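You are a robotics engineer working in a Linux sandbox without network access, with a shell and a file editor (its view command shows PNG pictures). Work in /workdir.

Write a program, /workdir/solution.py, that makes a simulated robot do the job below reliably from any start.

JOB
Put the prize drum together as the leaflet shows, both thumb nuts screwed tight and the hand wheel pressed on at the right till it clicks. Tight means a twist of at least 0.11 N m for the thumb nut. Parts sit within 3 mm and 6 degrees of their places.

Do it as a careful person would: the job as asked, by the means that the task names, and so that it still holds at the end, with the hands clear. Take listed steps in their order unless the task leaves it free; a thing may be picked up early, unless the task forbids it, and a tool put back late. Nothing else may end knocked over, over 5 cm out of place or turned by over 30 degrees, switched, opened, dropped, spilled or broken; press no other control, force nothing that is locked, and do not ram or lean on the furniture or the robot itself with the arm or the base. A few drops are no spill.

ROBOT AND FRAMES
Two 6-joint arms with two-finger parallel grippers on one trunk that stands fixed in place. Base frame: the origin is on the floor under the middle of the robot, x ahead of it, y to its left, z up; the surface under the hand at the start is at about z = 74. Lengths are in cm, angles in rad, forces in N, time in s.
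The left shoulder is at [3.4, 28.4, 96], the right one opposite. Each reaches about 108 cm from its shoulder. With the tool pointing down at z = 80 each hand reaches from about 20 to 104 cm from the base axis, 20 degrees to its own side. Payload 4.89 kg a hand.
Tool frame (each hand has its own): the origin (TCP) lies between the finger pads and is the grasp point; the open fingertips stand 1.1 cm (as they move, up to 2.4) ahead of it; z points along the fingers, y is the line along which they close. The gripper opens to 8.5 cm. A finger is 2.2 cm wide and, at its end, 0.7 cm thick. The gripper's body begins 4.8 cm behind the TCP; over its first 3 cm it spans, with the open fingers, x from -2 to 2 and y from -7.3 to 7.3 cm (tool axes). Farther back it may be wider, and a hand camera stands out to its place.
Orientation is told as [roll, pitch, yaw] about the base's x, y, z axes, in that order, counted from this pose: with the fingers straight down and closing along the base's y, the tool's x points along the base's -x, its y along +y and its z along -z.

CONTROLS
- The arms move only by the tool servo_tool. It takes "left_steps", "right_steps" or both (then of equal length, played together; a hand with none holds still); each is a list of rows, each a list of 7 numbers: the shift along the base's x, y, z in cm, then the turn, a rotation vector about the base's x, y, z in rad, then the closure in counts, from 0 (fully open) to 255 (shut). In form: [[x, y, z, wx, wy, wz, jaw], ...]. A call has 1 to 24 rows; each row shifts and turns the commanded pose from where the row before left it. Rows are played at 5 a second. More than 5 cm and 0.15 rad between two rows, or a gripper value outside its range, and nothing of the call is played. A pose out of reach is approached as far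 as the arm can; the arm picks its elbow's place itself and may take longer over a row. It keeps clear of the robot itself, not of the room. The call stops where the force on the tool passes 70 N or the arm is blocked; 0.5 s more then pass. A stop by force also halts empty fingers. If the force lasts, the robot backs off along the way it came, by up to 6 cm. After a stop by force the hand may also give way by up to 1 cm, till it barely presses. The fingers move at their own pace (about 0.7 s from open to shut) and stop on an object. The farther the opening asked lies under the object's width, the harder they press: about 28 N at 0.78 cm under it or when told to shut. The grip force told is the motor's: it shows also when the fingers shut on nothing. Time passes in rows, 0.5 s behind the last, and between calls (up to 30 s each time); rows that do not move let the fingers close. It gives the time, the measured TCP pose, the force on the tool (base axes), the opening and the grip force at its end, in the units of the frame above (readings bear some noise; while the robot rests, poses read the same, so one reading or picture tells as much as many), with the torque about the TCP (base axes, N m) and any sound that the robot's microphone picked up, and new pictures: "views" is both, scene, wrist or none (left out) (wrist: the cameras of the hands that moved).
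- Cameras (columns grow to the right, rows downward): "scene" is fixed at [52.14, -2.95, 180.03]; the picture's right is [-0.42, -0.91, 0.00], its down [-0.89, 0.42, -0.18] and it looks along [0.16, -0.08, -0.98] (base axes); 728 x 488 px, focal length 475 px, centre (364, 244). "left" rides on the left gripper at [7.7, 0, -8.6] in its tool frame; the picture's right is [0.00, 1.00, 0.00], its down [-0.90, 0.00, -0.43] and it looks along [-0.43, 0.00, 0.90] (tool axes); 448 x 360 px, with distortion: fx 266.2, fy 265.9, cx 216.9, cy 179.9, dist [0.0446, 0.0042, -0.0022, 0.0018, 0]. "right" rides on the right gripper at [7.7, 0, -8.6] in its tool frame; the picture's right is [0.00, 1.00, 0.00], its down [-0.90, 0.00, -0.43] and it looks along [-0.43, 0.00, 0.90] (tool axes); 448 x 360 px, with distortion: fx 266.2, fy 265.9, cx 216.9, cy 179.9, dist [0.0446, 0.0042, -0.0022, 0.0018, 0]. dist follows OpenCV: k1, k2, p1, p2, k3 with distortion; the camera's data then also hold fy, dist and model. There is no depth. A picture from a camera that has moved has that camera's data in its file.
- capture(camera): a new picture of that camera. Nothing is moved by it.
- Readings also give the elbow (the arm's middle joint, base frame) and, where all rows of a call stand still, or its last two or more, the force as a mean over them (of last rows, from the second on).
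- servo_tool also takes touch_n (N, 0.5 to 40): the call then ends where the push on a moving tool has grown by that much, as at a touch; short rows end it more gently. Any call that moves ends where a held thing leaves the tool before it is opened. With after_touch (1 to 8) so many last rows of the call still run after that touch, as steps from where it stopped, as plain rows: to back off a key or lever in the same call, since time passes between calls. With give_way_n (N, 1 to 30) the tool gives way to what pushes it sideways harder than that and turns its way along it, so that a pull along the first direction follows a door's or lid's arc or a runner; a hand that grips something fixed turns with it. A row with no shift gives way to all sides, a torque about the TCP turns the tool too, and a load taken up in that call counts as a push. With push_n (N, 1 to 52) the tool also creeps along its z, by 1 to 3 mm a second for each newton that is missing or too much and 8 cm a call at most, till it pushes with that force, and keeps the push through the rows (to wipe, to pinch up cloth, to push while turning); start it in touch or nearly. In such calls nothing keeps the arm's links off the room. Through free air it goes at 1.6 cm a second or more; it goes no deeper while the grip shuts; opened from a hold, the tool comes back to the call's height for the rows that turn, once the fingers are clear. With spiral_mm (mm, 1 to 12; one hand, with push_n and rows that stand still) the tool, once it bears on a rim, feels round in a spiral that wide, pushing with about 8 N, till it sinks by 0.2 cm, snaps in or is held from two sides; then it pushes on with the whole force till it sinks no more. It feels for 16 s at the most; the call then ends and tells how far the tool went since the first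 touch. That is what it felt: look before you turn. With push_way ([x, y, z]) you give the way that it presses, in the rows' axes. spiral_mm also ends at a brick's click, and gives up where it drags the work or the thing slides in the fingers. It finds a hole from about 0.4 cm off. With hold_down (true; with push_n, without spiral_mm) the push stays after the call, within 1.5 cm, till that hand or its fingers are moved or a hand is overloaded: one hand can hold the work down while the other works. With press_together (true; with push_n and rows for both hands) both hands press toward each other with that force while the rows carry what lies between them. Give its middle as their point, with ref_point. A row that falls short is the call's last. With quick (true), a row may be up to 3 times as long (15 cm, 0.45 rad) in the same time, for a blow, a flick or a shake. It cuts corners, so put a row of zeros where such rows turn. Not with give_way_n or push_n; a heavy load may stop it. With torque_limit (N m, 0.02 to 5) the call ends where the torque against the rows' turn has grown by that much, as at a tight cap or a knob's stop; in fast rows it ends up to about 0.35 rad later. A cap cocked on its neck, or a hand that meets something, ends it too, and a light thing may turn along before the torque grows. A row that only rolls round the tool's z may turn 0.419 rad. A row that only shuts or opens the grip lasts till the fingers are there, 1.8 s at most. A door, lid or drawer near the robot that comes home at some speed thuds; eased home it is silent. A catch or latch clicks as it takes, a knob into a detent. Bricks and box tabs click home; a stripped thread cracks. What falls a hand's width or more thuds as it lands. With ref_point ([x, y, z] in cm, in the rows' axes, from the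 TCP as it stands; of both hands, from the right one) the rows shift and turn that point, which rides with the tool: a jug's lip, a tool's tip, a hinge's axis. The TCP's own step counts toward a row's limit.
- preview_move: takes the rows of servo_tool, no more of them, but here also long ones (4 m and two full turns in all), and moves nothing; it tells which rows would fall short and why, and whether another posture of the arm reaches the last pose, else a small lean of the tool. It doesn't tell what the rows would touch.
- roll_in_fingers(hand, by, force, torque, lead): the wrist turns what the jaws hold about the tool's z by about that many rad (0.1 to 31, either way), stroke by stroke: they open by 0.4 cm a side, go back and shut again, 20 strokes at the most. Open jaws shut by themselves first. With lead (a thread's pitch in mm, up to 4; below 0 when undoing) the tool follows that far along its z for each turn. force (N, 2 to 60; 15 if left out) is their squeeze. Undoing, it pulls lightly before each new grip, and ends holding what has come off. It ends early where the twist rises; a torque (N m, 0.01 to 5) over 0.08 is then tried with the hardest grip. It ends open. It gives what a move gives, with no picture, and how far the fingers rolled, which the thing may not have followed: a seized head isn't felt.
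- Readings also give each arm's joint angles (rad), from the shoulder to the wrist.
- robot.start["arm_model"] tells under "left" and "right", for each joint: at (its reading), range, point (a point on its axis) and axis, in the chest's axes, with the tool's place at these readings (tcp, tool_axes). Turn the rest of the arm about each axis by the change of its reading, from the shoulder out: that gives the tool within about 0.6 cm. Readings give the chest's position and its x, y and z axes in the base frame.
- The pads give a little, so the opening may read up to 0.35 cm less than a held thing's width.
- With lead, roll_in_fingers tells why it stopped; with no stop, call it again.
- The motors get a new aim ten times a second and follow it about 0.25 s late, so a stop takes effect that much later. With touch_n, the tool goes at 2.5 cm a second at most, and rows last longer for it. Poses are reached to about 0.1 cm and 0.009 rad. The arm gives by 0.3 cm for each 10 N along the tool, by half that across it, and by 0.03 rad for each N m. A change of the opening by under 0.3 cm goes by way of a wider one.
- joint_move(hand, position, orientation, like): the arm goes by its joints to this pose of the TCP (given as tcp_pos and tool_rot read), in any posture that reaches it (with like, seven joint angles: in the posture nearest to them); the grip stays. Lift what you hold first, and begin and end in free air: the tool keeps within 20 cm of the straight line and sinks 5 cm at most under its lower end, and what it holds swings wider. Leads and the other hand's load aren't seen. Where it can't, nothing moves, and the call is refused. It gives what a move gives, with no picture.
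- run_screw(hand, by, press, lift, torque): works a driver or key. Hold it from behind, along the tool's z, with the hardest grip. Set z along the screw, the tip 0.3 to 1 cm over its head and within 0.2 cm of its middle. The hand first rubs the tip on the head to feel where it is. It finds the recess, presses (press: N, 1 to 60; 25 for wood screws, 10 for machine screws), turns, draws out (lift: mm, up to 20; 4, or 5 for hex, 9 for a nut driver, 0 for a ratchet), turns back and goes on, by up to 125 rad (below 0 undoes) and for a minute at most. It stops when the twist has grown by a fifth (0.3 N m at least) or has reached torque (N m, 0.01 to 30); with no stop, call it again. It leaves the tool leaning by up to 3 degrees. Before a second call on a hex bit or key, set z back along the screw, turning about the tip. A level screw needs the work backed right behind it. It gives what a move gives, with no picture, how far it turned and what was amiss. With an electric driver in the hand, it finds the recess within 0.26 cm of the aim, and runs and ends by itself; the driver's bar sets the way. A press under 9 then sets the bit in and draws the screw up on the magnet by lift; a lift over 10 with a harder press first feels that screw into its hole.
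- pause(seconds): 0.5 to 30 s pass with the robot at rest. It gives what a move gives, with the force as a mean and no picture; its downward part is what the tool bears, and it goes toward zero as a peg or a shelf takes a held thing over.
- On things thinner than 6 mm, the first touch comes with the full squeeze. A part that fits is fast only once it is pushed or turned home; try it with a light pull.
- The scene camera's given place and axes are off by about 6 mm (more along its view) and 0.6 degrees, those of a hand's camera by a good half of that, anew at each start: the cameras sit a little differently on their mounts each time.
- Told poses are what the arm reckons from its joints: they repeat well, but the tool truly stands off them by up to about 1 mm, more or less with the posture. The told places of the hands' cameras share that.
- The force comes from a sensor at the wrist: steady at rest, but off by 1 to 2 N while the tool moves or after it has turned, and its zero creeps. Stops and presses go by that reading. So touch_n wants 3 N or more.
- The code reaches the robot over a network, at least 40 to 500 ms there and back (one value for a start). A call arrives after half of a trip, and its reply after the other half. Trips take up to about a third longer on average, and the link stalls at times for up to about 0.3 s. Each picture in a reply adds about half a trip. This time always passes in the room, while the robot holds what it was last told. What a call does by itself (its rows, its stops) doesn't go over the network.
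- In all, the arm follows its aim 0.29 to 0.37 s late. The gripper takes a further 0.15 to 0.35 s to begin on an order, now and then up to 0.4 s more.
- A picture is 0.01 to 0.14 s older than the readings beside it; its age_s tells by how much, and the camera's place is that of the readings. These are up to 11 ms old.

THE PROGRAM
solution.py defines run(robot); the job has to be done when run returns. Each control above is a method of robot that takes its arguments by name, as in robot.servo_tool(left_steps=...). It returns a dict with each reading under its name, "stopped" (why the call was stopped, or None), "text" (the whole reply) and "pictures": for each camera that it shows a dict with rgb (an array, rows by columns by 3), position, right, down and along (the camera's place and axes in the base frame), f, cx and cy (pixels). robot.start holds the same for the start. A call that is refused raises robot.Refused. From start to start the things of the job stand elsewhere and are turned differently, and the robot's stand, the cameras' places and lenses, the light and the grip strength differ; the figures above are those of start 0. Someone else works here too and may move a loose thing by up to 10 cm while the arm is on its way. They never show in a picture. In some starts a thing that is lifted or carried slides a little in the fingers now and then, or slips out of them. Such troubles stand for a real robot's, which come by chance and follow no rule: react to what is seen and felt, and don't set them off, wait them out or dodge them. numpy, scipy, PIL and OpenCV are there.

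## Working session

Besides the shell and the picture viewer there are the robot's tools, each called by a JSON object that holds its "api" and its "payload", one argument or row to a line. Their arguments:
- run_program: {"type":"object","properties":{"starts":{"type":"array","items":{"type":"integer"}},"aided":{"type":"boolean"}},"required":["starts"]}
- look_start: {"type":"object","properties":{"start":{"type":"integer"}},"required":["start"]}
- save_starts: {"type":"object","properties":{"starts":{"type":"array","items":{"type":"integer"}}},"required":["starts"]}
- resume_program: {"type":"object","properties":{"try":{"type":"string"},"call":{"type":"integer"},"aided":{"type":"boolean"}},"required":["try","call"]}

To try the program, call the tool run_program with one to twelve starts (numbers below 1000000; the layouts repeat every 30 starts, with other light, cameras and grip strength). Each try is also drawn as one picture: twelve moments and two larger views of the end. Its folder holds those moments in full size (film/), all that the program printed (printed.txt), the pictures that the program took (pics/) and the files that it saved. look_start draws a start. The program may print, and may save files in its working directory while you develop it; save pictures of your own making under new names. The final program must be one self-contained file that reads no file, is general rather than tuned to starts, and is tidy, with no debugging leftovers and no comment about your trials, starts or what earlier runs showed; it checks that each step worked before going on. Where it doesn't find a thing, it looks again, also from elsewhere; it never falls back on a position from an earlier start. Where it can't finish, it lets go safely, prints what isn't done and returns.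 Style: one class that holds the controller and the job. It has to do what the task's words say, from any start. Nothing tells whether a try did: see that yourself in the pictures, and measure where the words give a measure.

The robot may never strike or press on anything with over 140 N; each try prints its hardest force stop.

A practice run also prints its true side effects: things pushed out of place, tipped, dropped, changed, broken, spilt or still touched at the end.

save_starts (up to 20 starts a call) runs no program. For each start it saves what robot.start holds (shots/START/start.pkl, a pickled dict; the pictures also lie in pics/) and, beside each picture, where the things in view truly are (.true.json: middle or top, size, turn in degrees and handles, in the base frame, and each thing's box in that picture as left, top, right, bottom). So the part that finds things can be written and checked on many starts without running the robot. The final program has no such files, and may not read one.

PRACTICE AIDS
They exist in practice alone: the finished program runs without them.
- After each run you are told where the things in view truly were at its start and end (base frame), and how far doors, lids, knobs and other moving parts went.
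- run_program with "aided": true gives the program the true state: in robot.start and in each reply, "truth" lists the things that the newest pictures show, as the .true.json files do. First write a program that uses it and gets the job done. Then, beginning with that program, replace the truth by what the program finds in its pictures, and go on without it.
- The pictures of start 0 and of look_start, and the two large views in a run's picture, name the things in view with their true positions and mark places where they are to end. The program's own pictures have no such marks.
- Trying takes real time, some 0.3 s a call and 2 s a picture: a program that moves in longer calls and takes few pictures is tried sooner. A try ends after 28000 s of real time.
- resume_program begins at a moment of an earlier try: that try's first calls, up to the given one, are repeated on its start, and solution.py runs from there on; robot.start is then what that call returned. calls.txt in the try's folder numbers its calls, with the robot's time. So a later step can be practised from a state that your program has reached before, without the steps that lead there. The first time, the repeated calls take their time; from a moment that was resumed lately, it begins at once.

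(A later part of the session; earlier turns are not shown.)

```bash
cd /workdir && cat src/f_arm.py
```

```text
# ---------------------------------------------------------------------------- the arms

SHOULDER = np.array([6.0, -42.0, 96.0])
UPPER_ARM, FOREARM, WRIST_OFFSET, WRIST_NECK, HAND_LENGTH = 42.5, 39.2, 13.4, 10.0, 24.2
FULL_REACH = 80.8
MIRROR = np.diag([1.0, -1.0, 1.0, 1.0])
DOWN = np.diag([-1.0, 1.0, -1.0])
CAMERA_MOUNT = pose((7.67, 0, -8.66), along(np.array([-0.4303, 0, 0.9027]), Y))
PARKED = dict(left=pose((35, 38, 108), DOWN), right=pose((35, -42, 108), DOWN))
OPEN = 8.52
SLACK = 1.6
STAND_OFF = 7.0
BARRED = 1000.0

# What a hand keeps out of: the robot's trunk, the other arm where it is parked, and the room beyond the table's ends.
KEEP_OUT = {hand: (np.eye(4), [block(34, 56, 0, 110), block(40, 22, 103, 150, 22, -side * 41),
                               block(200, 20, 0, 112, 60, 66), block(200, 20, 0, 112, 60, -92)])
            for hand, side in (("left", 1), ("right", -1))}

# The space that loose things can take up anywhere on the table.
CLUTTER = (np.eye(4), [block(120, 200, TABLE, TABLE + 15, 100)])


def dot(a, b):
    return (a * b).sum(-1)


def headings(pan):
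    ahead = np.stack([np.cos(pan), np.sin(pan), 0 * pan], -1)
    return ahead, np.cross(Z, ahead)


def posture(hand, tools):
    """For poses of a tool: the arm's pan, the reach and height of its wrist, and the wrist's pitch, bend and roll.

    The left arm is reckoned as the right arm's mirror image.
    """
    tools = tools if hand == "right" else MIRROR @ tools @ MIRROR
    x, z = tools[..., :3, 0], tools[..., :3, 2]
    wrist = tools[..., :3, 3] - HAND_LENGTH * z - SHOULDER
    span = np.maximum(np.hypot(wrist[..., 0], wrist[..., 1]), WRIST_OFFSET)
    pan = np.arctan2(wrist[..., 1], wrist[..., 0]) - np.arcsin(WRIST_OFFSET / span)
    ahead, side = headings(pan)
    neck = unit(np.cross(z, side))
    wrist = wrist - WRIST_NECK * neck
    return np.stack([pan, dot(wrist, ahead), wrist[..., 2], np.arctan2(-neck[..., 2], dot(neck, ahead)),
                     np.arccos(np.clip(dot(z, side), -1, 1)),
                     np.arctan2(dot(z, np.cross(x, neck)), -dot(x, neck))], -1)


def arm_at(hand, postures):
    """For a list of postures: the tool's poses, and points along the middle of the wrist and the forearm."""
    _, reach, height, pitch, bend, roll = postures.T[:, :, None]
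    ahead, side = headings(postures[:, 0])
    neck = ahead * np.cos(pitch) - Z * np.sin(pitch)
    z = side * np.cos(bend) + np.cross(side, neck) * np.sin(bend)
    x = -neck * np.cos(roll) - np.cross(z, neck) * np.sin(roll)
    end = SHOULDER + ahead * reach + Z * height
    wrist = end + WRIST_OFFSET * side + WRIST_NECK * neck
    span = np.hypot(reach, height)
    slope = np.arctan2(height, reach) - np.arccos(np.clip(
        (span ** 2 + FOREARM ** 2 - UPPER_ARM ** 2) / (2 * span * FOREARM), -1, 1))
    forearm = ahead * np.cos(slope) + Z * np.sin(slope)
    points = np.stack([wrist, wrist - WRIST_NECK * neck, end + WRIST_OFFSET / 2 * side, end,
                       end - 10 * forearm, end - 20 * forearm], 1)
    tools = np.tile(np.eye(4), (len(postures), 1, 1))
    tools[:, :3] = np.stack([x, np.cross(z, x), z, wrist + HAND_LENGTH * z], -1)
    return (tools, points) if hand == "right" else (MIRROR @ tools @ MIRROR, points * [1, -1, 1])


def strain(postures):
    """How near to their limits these postures take the arm's joints."""
    _, reach, height, pitch, bend, roll = np.moveaxis(postures, -1, 0)
    span = np.hypot(reach, height)
    nearness = np.stack([(span - 76) / (FULL_REACH - 76), (30 - span) / 8, (np.abs(pitch) - 1.2) / 0.6,
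                         (np.abs(bend - math.pi / 2) - 0.7) / 0.5, (np.abs(roll) - 2.5) / 0.45])
    return np.where(nearness.max(0) > 1, BARRED, (2 * np.maximum(nearness, 0) ** 2).sum(0) + 0.05 * roll ** 2)


def hand_spheres(width):
    """Spheres that cover a hand: their places in the tool frame, their radii, and the gap that each should keep."""
    tip, y = fingertip(max(width - SLACK, 0)), width / 2
    finger = ([(x, y + 0.35, tip - back, 0.35, 0.6) for x in (-0.75, 0.75) for back in (0.35, 0.85, 1.35)]
              + [(x, y + 0.55, tip - back, 0.55, 0.8) for x in (-0.6, 0.6) for back in (1.9, 2.7)]
              + [(0, y + 0.35, tip - 0.35, 0.35, 0.6), (0, y + 1.1, tip - 3.9, 1.3, 1.0),
                 (0, 3.6 + 0.4 * y, -5.7, 2.0, 1.5)])
    body = ([(*point, 0.8, 1.0) for point in circle(4.5, -8.4, 12)]
            + [(0, 0, -7.3, 2.5, 1.0), (0, 0, -13, 5.2, 2), (0, 0, -18, 5.2, 2), (8.2, 0, -9.7, 3.2, 2)])
    return np.array(finger + [(x, -y, *rest) for x, y, *rest in finger] + body)


def distances(points, scenery):
    """How far each point lies at least from the table and from every body, as far as that is near."""
    result = points[..., 2] - TABLE
    for frame, solids in scenery:
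        corners = apply(frame, corners_of(solids))
        near = ((points > corners.min(0) - 10) & (points < corners.max(0) + 10)).all(-1)
        local, least = apply(inverse(frame), points[near]), result[near]
        for body in solids:
            outside = np.maximum(body["corners"].min(0) - local, local - body["corners"].max(0)).clip(0)
            gap = np.sqrt(dot(outside, outside))
            close = gap < np.minimum(least, 10)
            faces = (local[close] @ body["normals"].T - body["offsets"]).max(-1)
            least[close] = np.minimum(least[close], np.maximum(gap[close], faces))
        result[near] = least
    return result


def gaps(hand, postures, spheres, scenery):
    """For each posture, the gaps that the hand's spheres and the arm keep, and the gaps that they should keep."""
    tools, arm = arm_at(hand, postures)
    points = np.concatenate([(spheres[:, :3] @ tools[:, :3, :3].transpose(0, 2, 1)) + tools[:, None, :3, 3], arm], 1)
    radii, wanted = np.vstack([spheres[:, 3:], np.tile([5.5, 3.0], (arm.shape[1], 1))]).T
    return distances(points, scenery + [KEEP_OUT[hand]]) - radii, wanted


def difficulty(hand, tools, width, scenery):
    """How awkward and how tight each of these poses is, with the way to it from the stand-off."""
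    worst = np.zeros(len(tools))
    for back in (0, STAND_OFF / 2, STAND_OFF):
        free = worst < BARRED
        postures = posture(hand, tools[free] @ pose(-back * Z))
        cost = strain(postures)
        fine = cost < BARRED
        kept, wanted = gaps(hand, postures[fine], hand_spheres(OPEN if back == STAND_OFF else width), scenery)
        room = (kept / wanted).min(1)
        cost[fine] += np.where(room < 0.15, BARRED, 3 * np.maximum(1 - room, 0) ** 2)
        worst[free] = np.maximum(worst[free], cost)
    return worst


def step_between(a, b):
    return np.r_[b[:3, 3] - a[:3, 3], turn_between(a[:3, :3], b[:3, :3])]


def unlike(tools, tool):
    """How differently these tools are turned from another, from 0 to 1."""
    return np.linalg.norm(tools[..., :3, :3] - tool[:3, :3], axis=(-1, -2)).clip(0, 1)


def route(hand, start, goal, spheres, scenery, shunned):
    """Poses from the start to the goal, by the arm's joints and raised wherever that keeps the hand clear.

    The way keeps off the scenery, and passes through the shunned bodies as briefly as it can.
    """
    ends, lifts = posture(hand, np.array([start, goal])), np.arange(0, 46, 3.0)
    tools = arm_at(hand, np.linspace(*ends, 9))[0]
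    steps = np.array([step_between(a, b) for a, b in zip(tools, tools[1:])]).reshape(-1, 2, 3)
    count = math.ceil(8 * (np.linalg.norm(steps, axis=2) / [2.5, 0.1]).max())
    nodes = np.linspace(*ends, count + 1)[:, None] + np.outer(lifts, [0, 0, 1, 0, 0, 0])
    nodes[..., 1] = np.minimum(nodes[..., 1], np.sqrt(np.maximum(FULL_REACH ** 2 - nodes[..., 2] ** 2, 0)))
    tight, inside = (np.maximum(3 - gaps(hand, nodes.reshape(-1, 6), spheres, bodies)[0].min(1), 0)
                     for bodies in (scenery, shunned))
    total, came_from = np.where(lifts == 0, 0, np.inf), []
    for costs in (tight ** 3 + inside.clip(0, 3)).reshape(count + 1, -1) + 0.002 * lifts:
        climb = np.cumsum(costs + 0.02) - costs / 2
        options = total[:, None] + np.abs(climb[:, None] - climb) + 0.3 * (lifts[:, None] != lifts)
        options += (costs[:, None] + costs) / 2
        came_from.append(options.argmin(0))
        total = options.min(0)
    path, level = [], 0
    for column, origins in zip(nodes[::-1], came_from[::-1]):
        path += list(column[np.linspace(level, origins[level], abs(level - origins[level]) + 1).round().astype(int)])
        level = origins[level]
    return list(arm_at(hand, np.array(path[::-1]))[0][1:])


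# ---------------------------------------------------------------------------- grasps

def grasps(width, height, backs, leans, first=np.eye(3), penalty=0.0):
    """Ways to hold a part at this height on its axis: the width held, the tool's pose in its frame, and a cost."""
    return [(width, pose(height * Z, first @ turn(Y * lean * DEG) @ DOWN) @ pose(-back * Z), penalty + 0.4 * rank)
            for lean in leans for rank, back in enumerate(backs)]


def spins(count):
    return np.array([flat(0, 0, 0, 2 * math.pi * k / count) for k in range(count)])


# A part that lies on its head is taken at a slant with the corners of the pads, so that it can be turned over.
ANY_LEAN, SLANTS = range(-165, 181, 15), (-150, -135, -120, 120, 135, 150)
GRASPS = dict(
    dish=grasps(5.4, 2.0, (1.0, 1.5, 2.0), ANY_LEAN) + grasps(5.2, 0.6, (1.2,), SLANTS, penalty=1),
    post=[grasp for width, first in ((2.2, np.eye(3)), (1.6, turn(Z * 90 * DEG)))
          for grasp in grasps(width, 9.0, (0.3, 1.9), range(-90, 91, 15), first)
          + [low for height in (9.0, 7.0, 5.0) for low in grasps(width, height, (2.1,), (-90, -75, 75, 90), first, 1)]],
    drum=[grasp for side in (1, -1) for grasp in grasps(5.0, 0, (3.4,), (-15, 0, 15), turn(X * side * 90 * DEG))],
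    nut=grasps(NUT_WIDTH, 0.95, (1.7, 2.0, 2.35), ANY_LEAN),
    wheel=grasps(4.15, 2.1, (1.0, 1.4, 1.75), ANY_LEAN) + grasps(4.15, 1.25, (1.4,), SLANTS, penalty=1))
SPINS = dict(dish=spins(24), post=spins(2), drum=spins(8), nut=spins(24), wheel=spins(24))


def lean_cost(tools, resting_part):
    """Leaning tools cost more, and a part that lies loose is taken with the fingers closing on the level."""
    lean = np.arccos(np.clip(-tools[..., 2, 2], -1, 1))
    aslant = (np.abs(tools[..., 2, 1]) > 0.2) & resting_part
    return np.where((lean > 92 * DEG) | aslant, BARRED, (lean / (45 * DEG)) ** 2)


def grasp_costs(kind, frame, scenery, resting_part=True):
    """What it costs to hold a part at this pose, for each hand, grasp and spin, and the tool's poses."""
    widths, holds, penalties = (np.array(column) for column in zip(*GRASPS[kind]))
    tools = frame @ SPINS[kind][None] @ holds[:, None]
    costs = np.tile(lean_cost(tools, resting_part and kind not in ("drum", "post")) + penalties[:, None] / 2, (2, 1, 1))
    for (k, hand), width in itertools.product(enumerate(HANDS), set(widths)):
        chosen = (costs[k] < 5) & (widths == width)[:, None]
        costs[k][chosen] += difficulty(hand, tools[chosen], width + SLACK, scenery)
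    return np.where(costs < 20, costs, BARRED), tools


def rough_grasps(kind, frame):
    """Tool poses that take a part at this pose from any side, closing on the level, and the widths that they span."""
    heights = np.arange(1.5, 10, 1.5) if kind == "post" else [KINDS[kind]["middle"]]
    tools = np.array([pose(apply(frame, height * Z)) @ spin @ hold for height in heights
                      for spin in spins(24) for _, hold, _ in grasps(0, 0, (1.5, 2.0), range(-75, 76, 15))])
    skin = (apply(frame, SKINS[kind]) - tools[:, None, :3, 3]) @ tools[:, :3, :3]
    between = (np.abs(skin[..., 0]) < 1.3) & (skin[..., 2] < fingertip(0))
    widths = np.ceil(2 * (np.abs(skin[..., 1]) * between).max(1) / 0.4) * 0.4
    return tools, widths.clip(1.6, OPEN - SLACK)
```

```bash
cd /workdir && sed -n 1,345p src/g_job.py
```

```text
# ---------------------------------------------------------------------------- the job

ATTEMPTS = 8
NUT_TORQUE = 0.15


class DrumAssembly:
    """Holds the robot, what it knows of the things on the table, and the job.

    A step that goes wrong raises RuntimeError and is begun anew; a thing that is nowhere to be found
    raises LookupError and ends the job.
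    """

    def __init__(self, robot):
        self.robot = robot
        self.readings = robot.start
        self.heard = []
        self.picture_numbers = itertools.count(1)
        self.jaws = dict.fromkeys(HANDS, 0)
        self.pad_views = {hand: [] for hand in HANDS}
        self.mounts = dict.fromkeys(HANDS, CAMERA_MOUNT)
        self.casts = {name: wood_cast(picture["rgb"].astype(np.float32))
                      for name, picture in robot.start["pictures"].items()}
        self.models = dict(MODELS)
        self.expected = {kind: KINDS[kind]["count"] for kind in KINDS}
        self.things = []
        self.load = None
        self.refuted = []
        self.last_grasp, self.failed_grasps = None, []
        self.done = {}

    # ------------------------------------------------------------------ moving

    def call(self, control, **arguments):
        """Uses one of the robot's controls and tells why it stopped early, if it did."""
        try:
            self.readings = getattr(self.robot, control)(**arguments)
        except self.robot.Refused as refusal:
            raise RuntimeError(f"the robot refused a move: {refusal}")
        self.heard += [line for line in self.readings["text"].splitlines() if line.startswith("heard")]
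        if self.load and abs(self.width(self.load["hand"]) - self.load["width"]) > 0.7:
            kind, width = self.load["kind"], self.width(self.load["hand"])
            self.load = dict(self.load, width=width) if width > 0.5 else None
            raise RuntimeError(f"the {kind} has slipped in the fingers")
        return self.readings["stopped"]

    def tool(self, hand):
        axes = Rotation.from_euler("xyz", self.readings[hand + "_tool_rot"]).as_matrix() @ DOWN
        return pose(self.readings[hand + "_tcp_pos"], axes)

    def width(self, hand):
        return self.readings[hand + "_gripper_width"]

    def is_at(self, hand, goal, shift, twist):
        step = step_between(self.tool(hand), goal)
        return np.linalg.norm(step[:3]) < shift and np.linalg.norm(step[3:]) < twist

    def play(self, hand, steps, **options):
        """Plays shifts and turns of a hand and tells why they were stopped, if they were."""
        rows = [[*map(float, step), self.jaws[hand]] for step in steps]
        for first in range(0, len(rows), 24):
            stopped = self.call("servo_tool", **{hand + "_steps": rows[first:first + 24]}, **options)
            if stopped:
                return stopped
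        return None

    def follow(self, hand, path, pace, **options):
        """Moves a hand through these poses by at most this many cm a row."""
        steps = []
        for a, b in zip([self.tool(hand), *path], path):
            step = step_between(a, b)
            count = math.ceil(max(np.linalg.norm(step[:3]) / pace, np.linalg.norm(step[3:]) / 0.14, 1e-9))
            steps += [step / count] * count
        return self.play(hand, steps, **options)

    def move(self, hand, goal, pace=2.0):
        """Moves a hand straight to a pose through free air."""
        for _ in range(3):
            if self.is_at(hand, goal, 0.035, 0.005):
                return
            if self.follow(hand, [goal], pace):
                raise RuntimeError(f"the {hand} hand was stopped on its way")
        if not self.is_at(hand, goal, 0.6, 0.06):
            raise RuntimeError(f"the {hand} hand fell short of its aim")

    def bulk(self, hand):
        """Spheres that cover a hand and what it holds."""
        spheres = hand_spheres(self.width(hand))
        if not self.load:
            return spheres
        corners = corners_of(MODELS[self.load["kind"]]["solids"])
        corners = apply(self.load["held"], corners[::1 + len(corners) // 60])
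        return np.vstack([spheres, np.hstack([corners, np.tile([0, 1], (len(corners), 1))])])

    def travel(self, hand, goal):
        """Moves a hand to a pose over whatever lies between, with the other hand parked."""
        for other in HANDS:
            if other != hand and goal is not PARKED[hand]:
                self.park(other)
        if not self.is_at(hand, goal, 1.5, 0.15):
            shunned = [] if self.load or self.is_at(hand, goal, 6.0, math.pi) else [CLUTTER]
            if self.follow(hand, route(hand, self.tool(hand), goal, self.bulk(hand), self.scenery(), shunned), 4.0):
                raise RuntimeError(f"the {hand} hand was stopped on its way")
        self.move(hand, goal)

    def park(self, hand):
        if not self.is_at(hand, PARKED[hand], 2.0, 0.2):
            self.travel(hand, PARKED[hand])

    def set_jaws(self, hand, width):
        self.jaws[hand] = int(np.clip((OPEN - width) * 30, 0, 255))
        self.play(hand, np.zeros((1, 6)))

    def reach_for(self, hand, tool, width, kind, rough=False):
        """From the stand-off, brings the fingers round a part of this width and shuts them on it."""
        self.set_jaws(hand, width + SLACK)
        self.move(hand, tool @ pose(-STAND_OFF * Z))
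        if self.follow(hand, [tool], 0.4, touch_n=5):
            raise RuntimeError(f"the fingers met something on their way to the {kind}")
        self.move(hand, tool)
        self.set_jaws(hand, 0)
        if abs(self.width(hand) - width) > (width / 2 if rough else 0.55):
            raise RuntimeError(f"the fingers missed the {kind}")

    def withdraw(self, hand):
        """Opens the fingers a little, draws the hand back along them and opens them wide."""
        if self.jaws[hand] == 255:
            self.set_jaws(hand, self.width(hand) + SLACK)
        self.move(hand, self.tool(hand) @ pose(-STAND_OFF * Z))
        self.set_jaws(hand, OPEN)

    # ------------------------------------------------------------------ seeing

    def known(self, kind):
        return [thing for thing in self.things if thing["kind"] == kind and not thing.get("gone")]

    def scenery(self, without=None):
        return [(thing["frame"], thing["model"]["solids"]) for thing in self.things if thing is not without]

    def screened(self, view, without=None):
        return dict(view, screens=view["screens"] + self.scenery(without))

    def view_of(self, camera, reply):
        """A picture with its camera's pose and lens, its colours and its edges."""
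        picture = reply["pictures"][camera]
        rgb = picture["rgb"].astype(np.float32)
        view = dict(tints(rgb, self.casts[camera]), rgb=rgb, edges=edge_field(rgb), screens=[],
                    number=next(self.picture_numbers),
                    camera=pose(picture["position"], along(np.array(picture["along"]), np.array(picture["right"]))),
                    focal=np.array([picture["f"], picture.get("fy", picture["f"])]),
                    centre=np.array([picture["cx"], picture["cy"]]), dist=np.array(picture.get("dist", np.zeros(5))))
        if camera in HANDS:
            tool, width = self.tool(camera), self.width(camera)
            if width > OPEN - 0.1 and len(self.pad_views[camera]) < 8:
                self.pad_views[camera].append(view)
                self.mounts[camera] = calibrate(self.pad_views[camera])
            view.update(tool=tool, camera=tool @ self.mounts[camera], screens=[(tool, fingers(width))])
        return view

    def look(self, hand):
        self.play(hand, np.zeros((2, 6)), views="wrist")
        return self.view_of(hand, self.readings)

    def easiest(self, tools, width, scenery, extra=0.0):
        """Of these poses for an empty hand, the one that is best reached: its cost, the hand and the pose."""
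        costs = np.array([difficulty(hand, tools, width, scenery) + extra + 0.1 * unlike(tools, self.tool(hand))
                          + 0.01 * np.linalg.norm(tools[:, :3, 3] - self.tool(hand)[:3, 3], axis=1) for hand in HANDS])
        k, best = np.unravel_index(costs.argmin(), costs.shape)
        return costs.min(), HANDS[k], tools[best]

    def look_down(self, place, distance):
        """A picture of a place from the hand that can best take it, or None if neither can."""
        tools = np.array([pose(place, turn(Z * yaw * DEG) @ turn(Y * lean * DEG) @ DOWN)
                          @ pose(distance * unit(np.array([0.33, 0, -0.94])) - CAMERA_MOUNT[:3, 3])
                          for yaw in range(0, 360, 15) for lean in (15, 0, -15)])
        blocked = sum(hidden(place, (tools @ CAMERA_MOUNT)[:, :3, 3], *body) for body in self.scenery())
        cost, hand, tool = self.easiest(tools, OPEN, self.scenery() + [CLUTTER], np.tile([0, 0.2, 1], 24) + 3 * blocked)
        if cost >= BARRED:
            return None
        self.travel(hand, tool)
        return self.look(hand)

    def leads(self, view, kind):
        """Where a view may show a thing that is missing: a place, a radius and the ways it may rest there."""
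        rests, floors = KINDS[kind]["rests"], self.floors(kind)
        leads = [(place, KINDS[kind]["search"], rests) for place in patches(view, KINDS[kind], floors)
                 if kind != "rack" or floor_under(place, floors) == FELT]
        if kind != "post":
            return leads
        in_rack, in_base = ([thing["frame"] @ pose(hole) for thing in self.known(owner) for hole in holes]
                            for owner, holes in (("rack", RACK_HOLES), ("base", SOCKETS)))
        return ([(hole[:3, 3], 1.0, rests[:1]) for hole in in_rack] + leads
                + [(place, 1.5, rests[:1]) for place in patches(view, STUD, floors)]
                + [(hole[:3, 3], 2.5, leanings(yaw_of(hole))) for hole in in_rack + in_base])

    def floors(self, kind):
        """The things that one of this kind may stand on."""
        return self.known("tray") + self.known("base") if kind in PARTS + ("rack",) else []

    def doubts(self, thing):
        """How often a thing of this kind was sought in vain at this place."""
        return sum(other["kind"] == thing["kind"] and not apart(middle_of(thing), [other]) for other in self.refuted)

    def credit(self, thing):
        return thing["match"] + thing["support"] + 0.5 * thing["close"] - self.doubts(thing)

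    def survey(self, view, kinds):
        """Brings what is known of these kinds of things up to date with a view.

        A thing that is not where it was counts as gone, but is kept clear of till it turns up elsewhere.
        """
        for kind in (kind for kind in kinds if self.expected[kind]):
            before, found, gone = [thing for thing in self.things if thing["kind"] == kind], [], []
            self.things = [thing for thing in self.things if thing["kind"] != kind]
            scene, model, floors = self.screened(view), self.models[kind], self.floors(kind)
            for old in before:
                shown, rests = share_shown(scene, old), KINDS[kind]["rests"]
                rests = rests + [rest for rest in [old["rest"]] if rest and rest not in rests]
                thing = shown > 0.6 and recognise(scene, kind, model, floors, middle_of(old), 2.5, rests)
                if thing and convincing(thing, foreseen=True) and apart(middle_of(thing), found):
                    found.append(thing)
                elif shown < 0.85 and not old.get("gone"):
                    found.append(old)
                else:
                    gone.append(dict(old, gone=True))
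            sure = sum(thing["close"] and not self.doubts(thing) for thing in found) >= self.expected[kind]
            for place, radius, rests in [] if sure else self.leads(scene, kind):
                thing = apart(place, found) and recognise(scene, kind, model, floors, place, radius, rests)
                if thing and convincing(thing, foreseen=radius <= 1) and apart(middle_of(thing), found):
                    found.append(thing)
            self.things += (sorted(found, key=self.credit, reverse=True) + gone)[:self.expected[kind]]

    def sought(self):
        """The kinds of things to look for.  The leaflet is only kept clear of, so it need be found but once."""
        return [kind for kind in KINDS if kind != "leaflet" or not self.known(kind)]

    def inspect(self, place):
        view = self.look_down(place, 38.0)
        if view:
            self.survey(view, self.sought())

    def take_stock(self):
        """Finds all things anew in the scene picture, then looks closer at the base and at either side of it."""
        for hand in HANDS:
            self.park(hand)
        self.things = [dict(thing, gone=thing["kind"] in PARTS) for thing in self.things]
        self.survey(self.view_of("scene", self.robot.capture(camera="scene")), self.sought())
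        self.comb("base")
        if not self.known("leaflet"):
            self.inspect(self.base()["frame"][:3, 3] + 12 * X + 8 * Z)
        for side in (-1, 0, 1):
            place = self.base()["frame"][:3, 3] + side * 32 * Y
            trays = [tray["frame"][:3, 3] for tray in self.known("tray")]
            self.inspect(next((tray for tray in trays if np.linalg.norm(tray - place) < 16), place))

    def comb(self, kind):
        """Looks at one patch of the table after another till a thing of this kind is known and not in doubt."""
        places = [middle_of(thing) for thing in self.things if thing["kind"] == kind]
        places += [np.array([x, y, TABLE]) for x in (55, 85) for y in (-60, -35, -10, 15, 35)]
        while places and all(self.doubts(thing) for thing in self.known(kind)):
            self.inspect(places.pop(0))
        if not self.known(kind):
            raise LookupError(f"no {kind} is to be seen on the table")

    def base(self):
        return next(thing for thing in self.things if thing["kind"] == "base")

    def measure_base(self, view):
        """Fits the base, with what is on it, to a close view and gives its pose."""
        base = self.base()
        trials = [turned(base["frame"], Z * yaw * DEG, base["frame"][:3, 3]) for yaw in (-2, 0, 2)]
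        start = thing_of(base["model"], base["frame"], (0.5, 0.5, 0.05, 0.003, 0.003, 0.03))
        seen = refind(self.screened(view, base), start, trials, grid(1.2, 0.15), 0.15)
        if seen["support"] < 0.4:
            raise RuntimeError("the base is not where it was")
        base["frame"] = flat(*seen["frame"][:2, 3], TABLE, yaw_of(seen["frame"]))
        return seen["frame"]

    def measure_load(self, view):
        """Fits the held part to a view: it may have slid down between the fingers or turned about them."""
        tool, kind = view["tool"], self.load["kind"]
        frame, (x, y, z) = tool @ self.load["held"], tool[:3, :3].T
        downs = unit(np.array([self.load["down"], -tool[2, :3]]) * [1, 0, 1])
        across = 0.07 + 0.2 * np.linalg.norm(downs[0] - downs[1])
        start = thing_of(MODELS[kind], frame, (0.05, across, 0.3, 0.02, 0.004, 0.004),
                         tool[:3, :3] @ along(downs.sum(0), Y), apply(inverse(self.load["held"]), Z))
        trials = [turned(frame, y * tilt * DEG, tool[:3, 3] + z) for tilt in range(-30, 31, 3)]
        seen = refind(self.screened(view), start, trials, grid(1.5, 0.15, x, z), 0.15)
        if seen["support"] < 0.4:
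            raise RuntimeError(f"the {kind} does not sit as it should between the fingers")
        self.load["held"] = inverse(tool) @ seen["frame"]
        view["screens"] = view["screens"] + [(seen["frame"], MODELS[kind]["solids"])]

    def sits(self, view, kind, place):
        """Whether a view shows a part at its place on the base."""
        body, middle = MODELS[kind], KINDS[kind]["middle"] * Z
        goal = self.base()["frame"] @ place
        goal = self.measure_base(dict(view, screens=view["screens"] + [(goal, body["solids"])])) @ place
        start = thing_of(body, goal, (0.2, 0.2, 0.2, 0.03, 0.03, 1.0 if kind == "drum" else 0.05), goal[:3, :3], middle)
        trials = [goal @ spin for spin in spins(72)[:9 if kind == "drum" else 1]]
        seen = refind(self.screened(view), start, trials, grid(0.45, 0.15), 0.15)
        return (convincing(dict(seen, kind=kind), foreseen=True)
                and np.linalg.norm(apply(seen["frame"] - goal, middle)) < 0.4
                and angle(seen["frame"][:3, 2], goal[:3, 2]) < 6 * DEG)

    def is_in_place(self, kind, place):
        """Goes to look whether a part sits at its place on the base."""
        view = self.look_down(apply(self.base()["frame"] @ place, KINDS[kind]["middle"] * Z), 28.0)
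        return view is not None and self.sits(view, kind, place)

    # ------------------------------------------------------------------ planning

    def free_spots(self, kind, scenery):
        """Ways in which a part can be put down, well clear of other things, between the trays' middles."""
        ends = [thing["frame"][:2, 3] for thing in self.things if thing["kind"] in ("tray", "base")]
        points = np.array([[*(a + (b - a) * share), 0] for a, b in itertools.combinations_with_replacement(ends, 2)
                           for share in np.linspace(0, 1, 9)])
        points = (points[:, None] + grid(9, 3)).reshape(-1, 3)
        points[:, 2] = floor_under(points, self.known("tray"))
        points = points[np.argsort(-distances(points + 9 * Z, scenery), kind="stable")]
        spots = []
        for rest in KINDS[kind]["rests"][:1 if kind == "drum" else -1]:
            corners = apply(resting(kind, rest, 0, 0, 0, 0), corners_of(MODELS[kind]["solids"]))
            size = np.clip(np.linalg.norm(corners[:, :2], axis=1).max() + 0.7, 3.5, 9)
            ring, chosen = np.vstack([circle(radius, 0.55, 24) for radius in np.arange(0, size, 0.5)]), []
            for point in points[distances(points[:, None] + ring, scenery).min(1) > 0.5]:
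                if len(chosen) < 12 and all(np.linalg.norm(point - other) > 10 for other in chosen):
                    chosen.append(point)
            spots += [dict(kind=kind, model=MODELS[kind], rest=rest, frame=resting(kind, rest, *point, yaw * DEG))
                      for point in chosen for yaw in (range(0, 360, 30) if len(rest[2]) > 1 else [0])]
        return spots

    def plan(self, thing, goal):
        """The cheapest way to bring a part to its goal: its cost, the hand, the width held and the tool's pose.

        With them comes the spot where the part must be put down and taken anew, or None.
        """
        kind, scenery = thing["kind"], self.scenery(thing)
        taking, tools = grasp_costs(kind, thing["frame"], scenery)
        for k, hand in enumerate(HANDS):
            taking[k] += (0.02 * np.linalg.norm(tools[..., :3, 3] - self.tool(hand)[:3, 3], axis=-1).clip(0, 40)
                          + 0.2 * unlike(tools, self.tool(hand)))
        for tool in self.failed_grasps:
```

```bash
cd /workdir && sed -n 345,690p src/g_job.py
```

```text
        for tool in self.failed_grasps:
            taking += 1 - unlike(tools, tool)
        direct = grasp_costs(kind, goal, scenery, resting_part=False)[0].min(2)
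        onward, spots, by_spot = direct, [], None
        if (taking.min(2) + direct).min() > 7:
            spots = self.free_spots(kind, scenery)
        if spots:
            there = np.array([grasp_costs(kind, spot["frame"], scenery)[0].min(2) for spot in spots])
            for _ in range(2):
                by_spot = there + (there + onward).min((1, 2), keepdims=True) + 3
                onward = np.minimum(direct, by_spot.min(0))
        total = taking + onward[..., None]
        if total.min() >= BARRED:
            return self.rough_plan(thing)
        k, grasp, spin = np.unravel_index(total.argmin(), total.shape)
        spot = None if onward[k, grasp] == direct[k, grasp] else spots[by_spot[:, k, grasp].argmin()]
        return dict(cost=total.min(), thing=thing, hand=HANDS[k], width=GRASPS[kind][grasp][0],
                    tool=tools[grasp, spin], spot=spot, rough=False)

    def rough_plan(self, thing):
        """A way to take a part anyhow, only to lay it somewhere better."""
        tools, widths = rough_grasps(thing["kind"], thing["frame"])
        extra = 20 + widths / 2 + lean_cost(tools, True) + sum(1 - unlike(tools, tool) for tool in self.failed_grasps)
        options = [(*self.easiest(tools[widths == width], width + SLACK, self.scenery(), extra[widths == width]), width)
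                   for width in set(widths)]
        cost, hand, tool, width = min(options, key=lambda option: option[0])
        return dict(cost=cost, thing=thing, hand=hand, width=width, tool=tool, spot=None, rough=True)

    def urgency(self, plan):
        """Of two like parts, one that lies in the way on the base goes first, and one that is in doubt goes last."""
        thing = plan["thing"]
        on_base = floor_under(apply(thing["frame"], SKINS[thing["kind"]]), [self.base()]).max() > TABLE
        return (-3 * self.doubts(thing) or 30 * on_base) - plan["cost"]

    def placing(self, frame):
        """The cost and the tool's pose for bringing the held part to this pose, or to one that looks the same."""
        hand = self.load["hand"]
        tools = frame @ SPINS[self.load["kind"]] @ inverse(self.load["held"])
        costs = (lean_cost(tools, False) + difficulty(hand, tools, self.load["width"] + SLACK, self.scenery())
                 + 0.2 * unlike(tools, self.tool(hand)))
        return costs.min(), tools[costs.argmin()]

    def placing_pose(self, frame):
        cost, tool = self.placing(frame)
        if cost >= BARRED:
            raise RuntimeError(f"the {self.load['kind']} cannot be put there as it is held")
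        return tool

    def turning(self, nut):
        """The cost, the hand and the tool's pose for turning a nut that sits at this pose."""
        tools = nut @ SPINS["nut"] @ pose(2.7 * Z, DOWN)
        costs = np.array([sum(difficulty(hand, tools @ flat(0, 0, 0, roll), NUT_WIDTH + SLACK, self.scenery())
                              for roll in (0, 1.3, 2.6)) + 0.2 * unlike(tools, self.tool(hand))
                          + 0.05 * np.linalg.norm(self.tool(hand)[:3, 3] - nut[:3, 3]) for hand in HANDS])
        k, spin = np.unravel_index(costs.argmin(), costs.shape)
        return costs.min(), HANDS[k], tools[spin]

    def haul(self):
        """The shortest clear shift of the base, if it needs one, after which a hand can turn either nut."""
        base = self.base()
        corners = apply(base["frame"], oblong(20, 17, 1.3))
        rim = np.linspace(corners, np.roll(corners, 1, 0), 30)
        for shift in sorted(grid(12, 1), key=np.linalg.norm):
            margin = 0.7 if shift.any() else 0.2
            if shift.any() and (shift[0] >= 0 or distances(rim + shift, self.scenery(base)).min() < 0.9):
                continue
            if all(self.turning(shifted(base["frame"], shift + margin * X) @ place)[0] < BARRED
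                   for _, kind, place, *_ in STEPS if kind == "nut"):
                return shift
        raise RuntimeError("the base cannot be brought within reach")

    # ------------------------------------------------------------------ handling

    def draw_base_near(self):
        """Draws the bare base toward the robot, with the fingertips in its recess, till all of it is within reach."""
        for _ in range(6):
            shift = self.haul()
            if not shift.any():
                return
            floor = self.base()["frame"] @ pose(RECESS)
            tools = floor @ spins(24) @ pose((fingertip(0) + 0.15) * Z, DOWN)
            cost, hand, tool = self.easiest(tools, 0, self.scenery(self.base()))
            if cost >= BARRED:
                raise RuntimeError("no hand reaches the base's recess")
            self.travel(hand, shifted(tool, STAND_OFF * Z))
            self.set_jaws(hand, 0)
            self.follow(hand, [shifted(tool, -Z)], 0.3, touch_n=4)
            if not self.is_at(hand, tool, 0.4, 0.1):
                raise RuntimeError("the fingertips missed the base's recess")
            pressed = shifted(self.tool(hand), -0.25 * Z)
            self.follow(hand, [pressed, shifted(pressed, shift + 1.25 * unit(shift))], 0.3, touch_n=25)
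            self.move(hand, shifted(self.tool(hand), STAND_OFF * Z - 0.5 * unit(shift)))
            self.set_jaws(hand, OPEN)
            self.base()["frame"] = shifted(self.base()["frame"], shift)
            self.inspect(self.base()["frame"][:3, 3])
        raise RuntimeError("the base does not come within reach")

    def approach(self, kind, place):
        """Brings a hand to the stand-off of a loose part that is meant for this place; gives the plan for it."""
        view = None
        for _ in range(6):
            plans = [self.plan(thing, self.base()["frame"] @ place) for thing in self.known(kind)]
            plan = max(plans, key=self.urgency)
            thing, hand, stand_off = plan["thing"], plan["hand"], plan["tool"] @ pose(-STAND_OFF * Z)
            if plan["cost"] >= BARRED:
                self.refuted += self.known(kind)
                raise RuntimeError(f"the {kind} lies where no hand can take it")
            if view and thing["seen_in"] == view["number"] and self.is_at(hand, stand_off, 1.5, 0.3):
                return plan
            self.last_grasp = plan["tool"]
            self.travel(hand, stand_off)
            view = self.look(hand)
            self.survey(view, PARTS)
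            if all(other["seen_in"] != view["number"] for other in self.known(kind)):
                self.refuted.append(thing)
                raise RuntimeError(f"the {kind} is not where it was")
        raise RuntimeError(f"the {kind} is not to be seen well from close by")

    def pick_up(self, plan):
        """Takes a loose part and lifts it, or draws it out backward if something is above it."""
        thing, hand = plan["thing"], plan["hand"]
        self.things = [other for other in self.things if other is not thing]
        self.reach_for(hand, plan["tool"], plan["width"], thing["kind"], plan["rough"])
        tool = self.tool(hand)
        self.load = dict(kind=thing["kind"], hand=hand, width=self.width(hand), held=inverse(tool) @ thing["frame"],
                         down=-tool[2, :3])
        ways = np.array([[shifted(tool, rise * Z) for rise in (2, 3, 4)],
                         [shifted(tool, 0.6 * Z) @ pose(-back * Z) for back in (0, STAND_OFF / 2, STAND_OFF)]])
        up, back = (gaps(hand, posture(hand, way), self.bulk(hand), self.scenery())[0].min() for way in ways)
        for stage in ways[0, 2:] if up > min(back, 0.2) else ways[1, ::2]:
            self.move(hand, stage, 0.8)

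    def let_go(self):
        hand, self.load = self.load["hand"], None
        self.withdraw(hand)

    def lower(self):
        """Lowers the held part till it touches, and lets go of it."""
        tool = self.tool(self.load["hand"])
        self.follow(self.load["hand"], [shifted(tool, (TABLE - tool[2, 3]) * Z)], 0.12, touch_n=3)
        self.let_go()

    def put_down(self, spot):
        hand = self.load["hand"]
        self.travel(hand, shifted(self.placing_pose(spot["frame"]), 3 * Z))
        self.measure_load(self.look(hand))
        self.move(hand, shifted(self.placing_pose(spot["frame"]), 2.5 * Z))
        self.lower()
        self.things.append(dict(spot, match=1.0, support=1.0, close=True, seen_in=None))

    def lay_aside(self):
        """Puts the held part on a free spot where it lies low and far from the table's near edge, if there is one."""
        spots = self.free_spots(self.load["kind"], self.scenery())
        if not spots:
            raise RuntimeError(f"there is no free spot for the {self.load['kind']}")
        self.put_down(min(spots, key=lambda spot: self.placing(spot["frame"])[0] + middle_of(spot) @ (-0.1, 0, 0.5)))

    def line_up(self, place, way_out, depth):
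        """Holds the part beside its place and measures both; gives the tool's pose for it there, and the way out."""
        hand, base, measured = self.load["hand"], self.base()["frame"], False
        for _ in range(4):
            tool, out = self.placing_pose(base @ place), base[:3, :3] @ way_out
            aside = tool[:3, 0] - (tool[:3, 0] @ out) * out
            lookout = shifted(tool, (depth + 1.5) * out - 2.5 * aside)
            if measured and self.is_at(hand, lookout, 1.0, 0.1):
                return tool, out
            self.travel(hand, lookout)
            view = self.look(hand)
            self.measure_load(view)
            base, measured = self.measure_base(view), True
        raise RuntimeError(f"the {self.load['kind']} does not stay in line with its place")

    def is_caught(self, hand):
        """Whether the held nut is on its stud: raised a little, it is then kept from moving sideways."""
        start = self.tool(hand)
        raised = shifted(start, 0.2 * Z)
        self.move(hand, raised)
        caught = self.follow(hand, [raised @ pose(1.1 * Y)], 0.08, touch_n=4)
        self.move(hand, raised, 0.2)
        if caught:
            self.follow(hand, [shifted(start, -1.2 * Z)], 0.08, touch_n=8)
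        return bool(caught)

    def push_home(self, tool, out, depth):
        """Tries once to push the held part in till the tool is at this pose; tells whether it went home."""
        hand, kind = self.load["hand"], self.load["kind"]
        pace, force = (0.06, 5) if kind == "wheel" else (0.08, 12)
        self.move(hand, shifted(tool, (depth + 0.5) * out))
        self.heard, gap = [], depth + 0.3
        for _ in range(5):
            touched = self.follow(hand, [shifted(tool, -1.2 * out)], pace, touch_n=force)
            gap, before = (self.tool(hand) - tool)[:3, 3] @ out, gap
            if kind == "wheel":
                self.play(hand, np.zeros((1, 6)))
                home = any("snap" in sound for sound in self.heard)
            else:
                home = touched and gap < min(0.45 * depth, 0.35)
            if home or not touched or gap > before - 0.05:
                break
        if home or (kind == "nut" and touched and self.is_caught(hand)):
            return True
        self.move(hand, shifted(self.tool(hand), (depth + 1.0 - gap) * out), 0.5)
        return False

    def insert(self, place, way_out, depth):
        """Brings the held part to its place on the base; if it misses, it is aimed anew and tried round the aim."""
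        for offset in np.vstack([np.zeros((2, 3)), circle(0.12, 0, 4), circle(0.22, 0, 6)]):
            tool, out = self.line_up(place, way_out, depth)
            if self.push_home(shifted(tool, along(out, tool[:3, 1]) @ offset), out, depth):
                return
        raise RuntimeError(f"the {self.load['kind']} does not go into its place")

    def tighten(self, place):
        """Screws down the nut that sits on a stud at this place, till the twist has risen; gives the hand used."""
        for measured in (False, True):
            cost, hand, tool = self.turning(self.base()["frame"] @ place)
            if cost >= BARRED:
                raise RuntimeError("no hand can turn the nut")
            self.travel(hand, tool @ pose(-STAND_OFF * Z))
            if not measured:
                self.sits(self.look(hand), "nut", place)
        self.reach_for(hand, tool, NUT_WIDTH, "nut")
        for _ in range(4):
            self.call("roll_in_fingers", hand=hand, by=12, force=20, torque=NUT_TORQUE, lead=1.5)
            tight = "rose to the torque" in self.readings["text"]
            if tight:
                break
        self.set_jaws(hand, NUT_WIDTH + SLACK)
        self.withdraw(hand)
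        if not tight:
            raise RuntimeError("the nut does not come tight")
        return hand

    def free_hands(self):
        """Puts down what is held, and opens and withdraws the hands."""
        if self.load:
            try:
                self.lay_aside()
            except RuntimeError:
                if self.load:
                    self.lower()
        for hand in HANDS:
            if self.jaws[hand]:
                self.withdraw(hand)

    # ------------------------------------------------------------------ the steps

    def note_done(self):
        """Brings the base's model and the counts of loose parts into line with the steps that are done."""
        model = MODELS["base"]
        for kind, place in self.done.values():
            model = with_part(model, MOUNTED[kind], place)
            there = middle_of(dict(kind=kind, frame=self.base()["frame"] @ place))
            self.things = [thing for thing in self.things if thing["kind"] != kind or apart(there, [thing])]
        self.models["base"] = self.base()["model"] = model
        for kind in PARTS:
            self.expected[kind] = KINDS[kind]["count"] - sum(kind == used for used, _ in self.done.values())

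    def mount(self, kind, place, way_out, depth):
        """Brings a loose part to its place on the base and checks that it sits there."""
        self.comb(kind)
        for _ in range(4):
            plan = self.approach(kind, place)
            self.pick_up(plan)
            if plan["rough"]:
                self.lay_aside()
            elif plan["spot"]:
                self.put_down(plan["spot"])
            else:
                break
        else:
            raise RuntimeError(f"no grasp brings the {kind} to its place")
        self.insert(place, way_out, depth)
        self.let_go()
        if not (self.sits(self.look(plan["hand"]), kind, place) or self.is_in_place(kind, place)):
            raise RuntimeError(f"the {kind} does not sit in its place")

    def attempt(self, name, kind, place, way_out, depth, again):
        """Tries one step of the leaflet; after a setback it first sees how things stand."""
        if again:
            self.free_hands()
            self.take_stock()
        if not (again and self.is_in_place(kind, place)):
            if not self.done:
                self.draw_base_near()
            self.mount(kind, place, way_out, depth)
        if kind == "nut":
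            hand, place = self.tighten(place), shifted(place, -NUT_RUN * Z)
            if not (self.sits(self.look(hand), kind, place) or self.is_in_place(kind, place)):
                raise RuntimeError("the nut is not down on its post")
        self.done[name] = kind, place
        self.note_done()

    def work(self, step):
        """Keeps at one step of the leaflet till it is done."""
        self.failed_grasps = []
        for count in range(ATTEMPTS):
            self.last_grasp = None
            try:
                return self.attempt(*step, again=count > 0)
            except RuntimeError as trouble:
                print(f"Setback with {step[0]}: {trouble}.")
                self.failed_grasps += [] if self.last_grasp is None else [self.last_grasp]
        raise LookupError(f"{ATTEMPTS} attempts at one step went wrong")

    def recheck(self, step):
        """Looks again at a part that only lies in its place, and puts it back if it has left it."""
        name, kind, place = step[:3]
        del self.done[name]
        self.note_done()
        if self.is_in_place(kind, place):
            self.done[name] = kind, place
        else:
            self.work(step)

    def run(self):
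        for hand in HANDS:
            self.view_of(hand, self.robot.start)
        self.survey(self.view_of("scene", self.robot.start), ["leaflet"])
        try:
            self.take_stock()
            for step in STEPS:
                self.work(step)
            self.recheck(STEPS[0])
        except (RuntimeError, LookupError) as trouble:
            print(f"Giving up: {trouble}.")
        try:
            self.free_hands()
            for hand in HANDS:
                self.park(hand)
        except RuntimeError as trouble:
            print(f"The hands may not be clear: {trouble}.")
        undone = [name for name, *_ in STEPS if name not in self.done]
        print(f"Not done: {', '.join(undone)}." if undone else "The prize drum is put together.")


def run(robot):
    DrumAssembly(robot).run()
```

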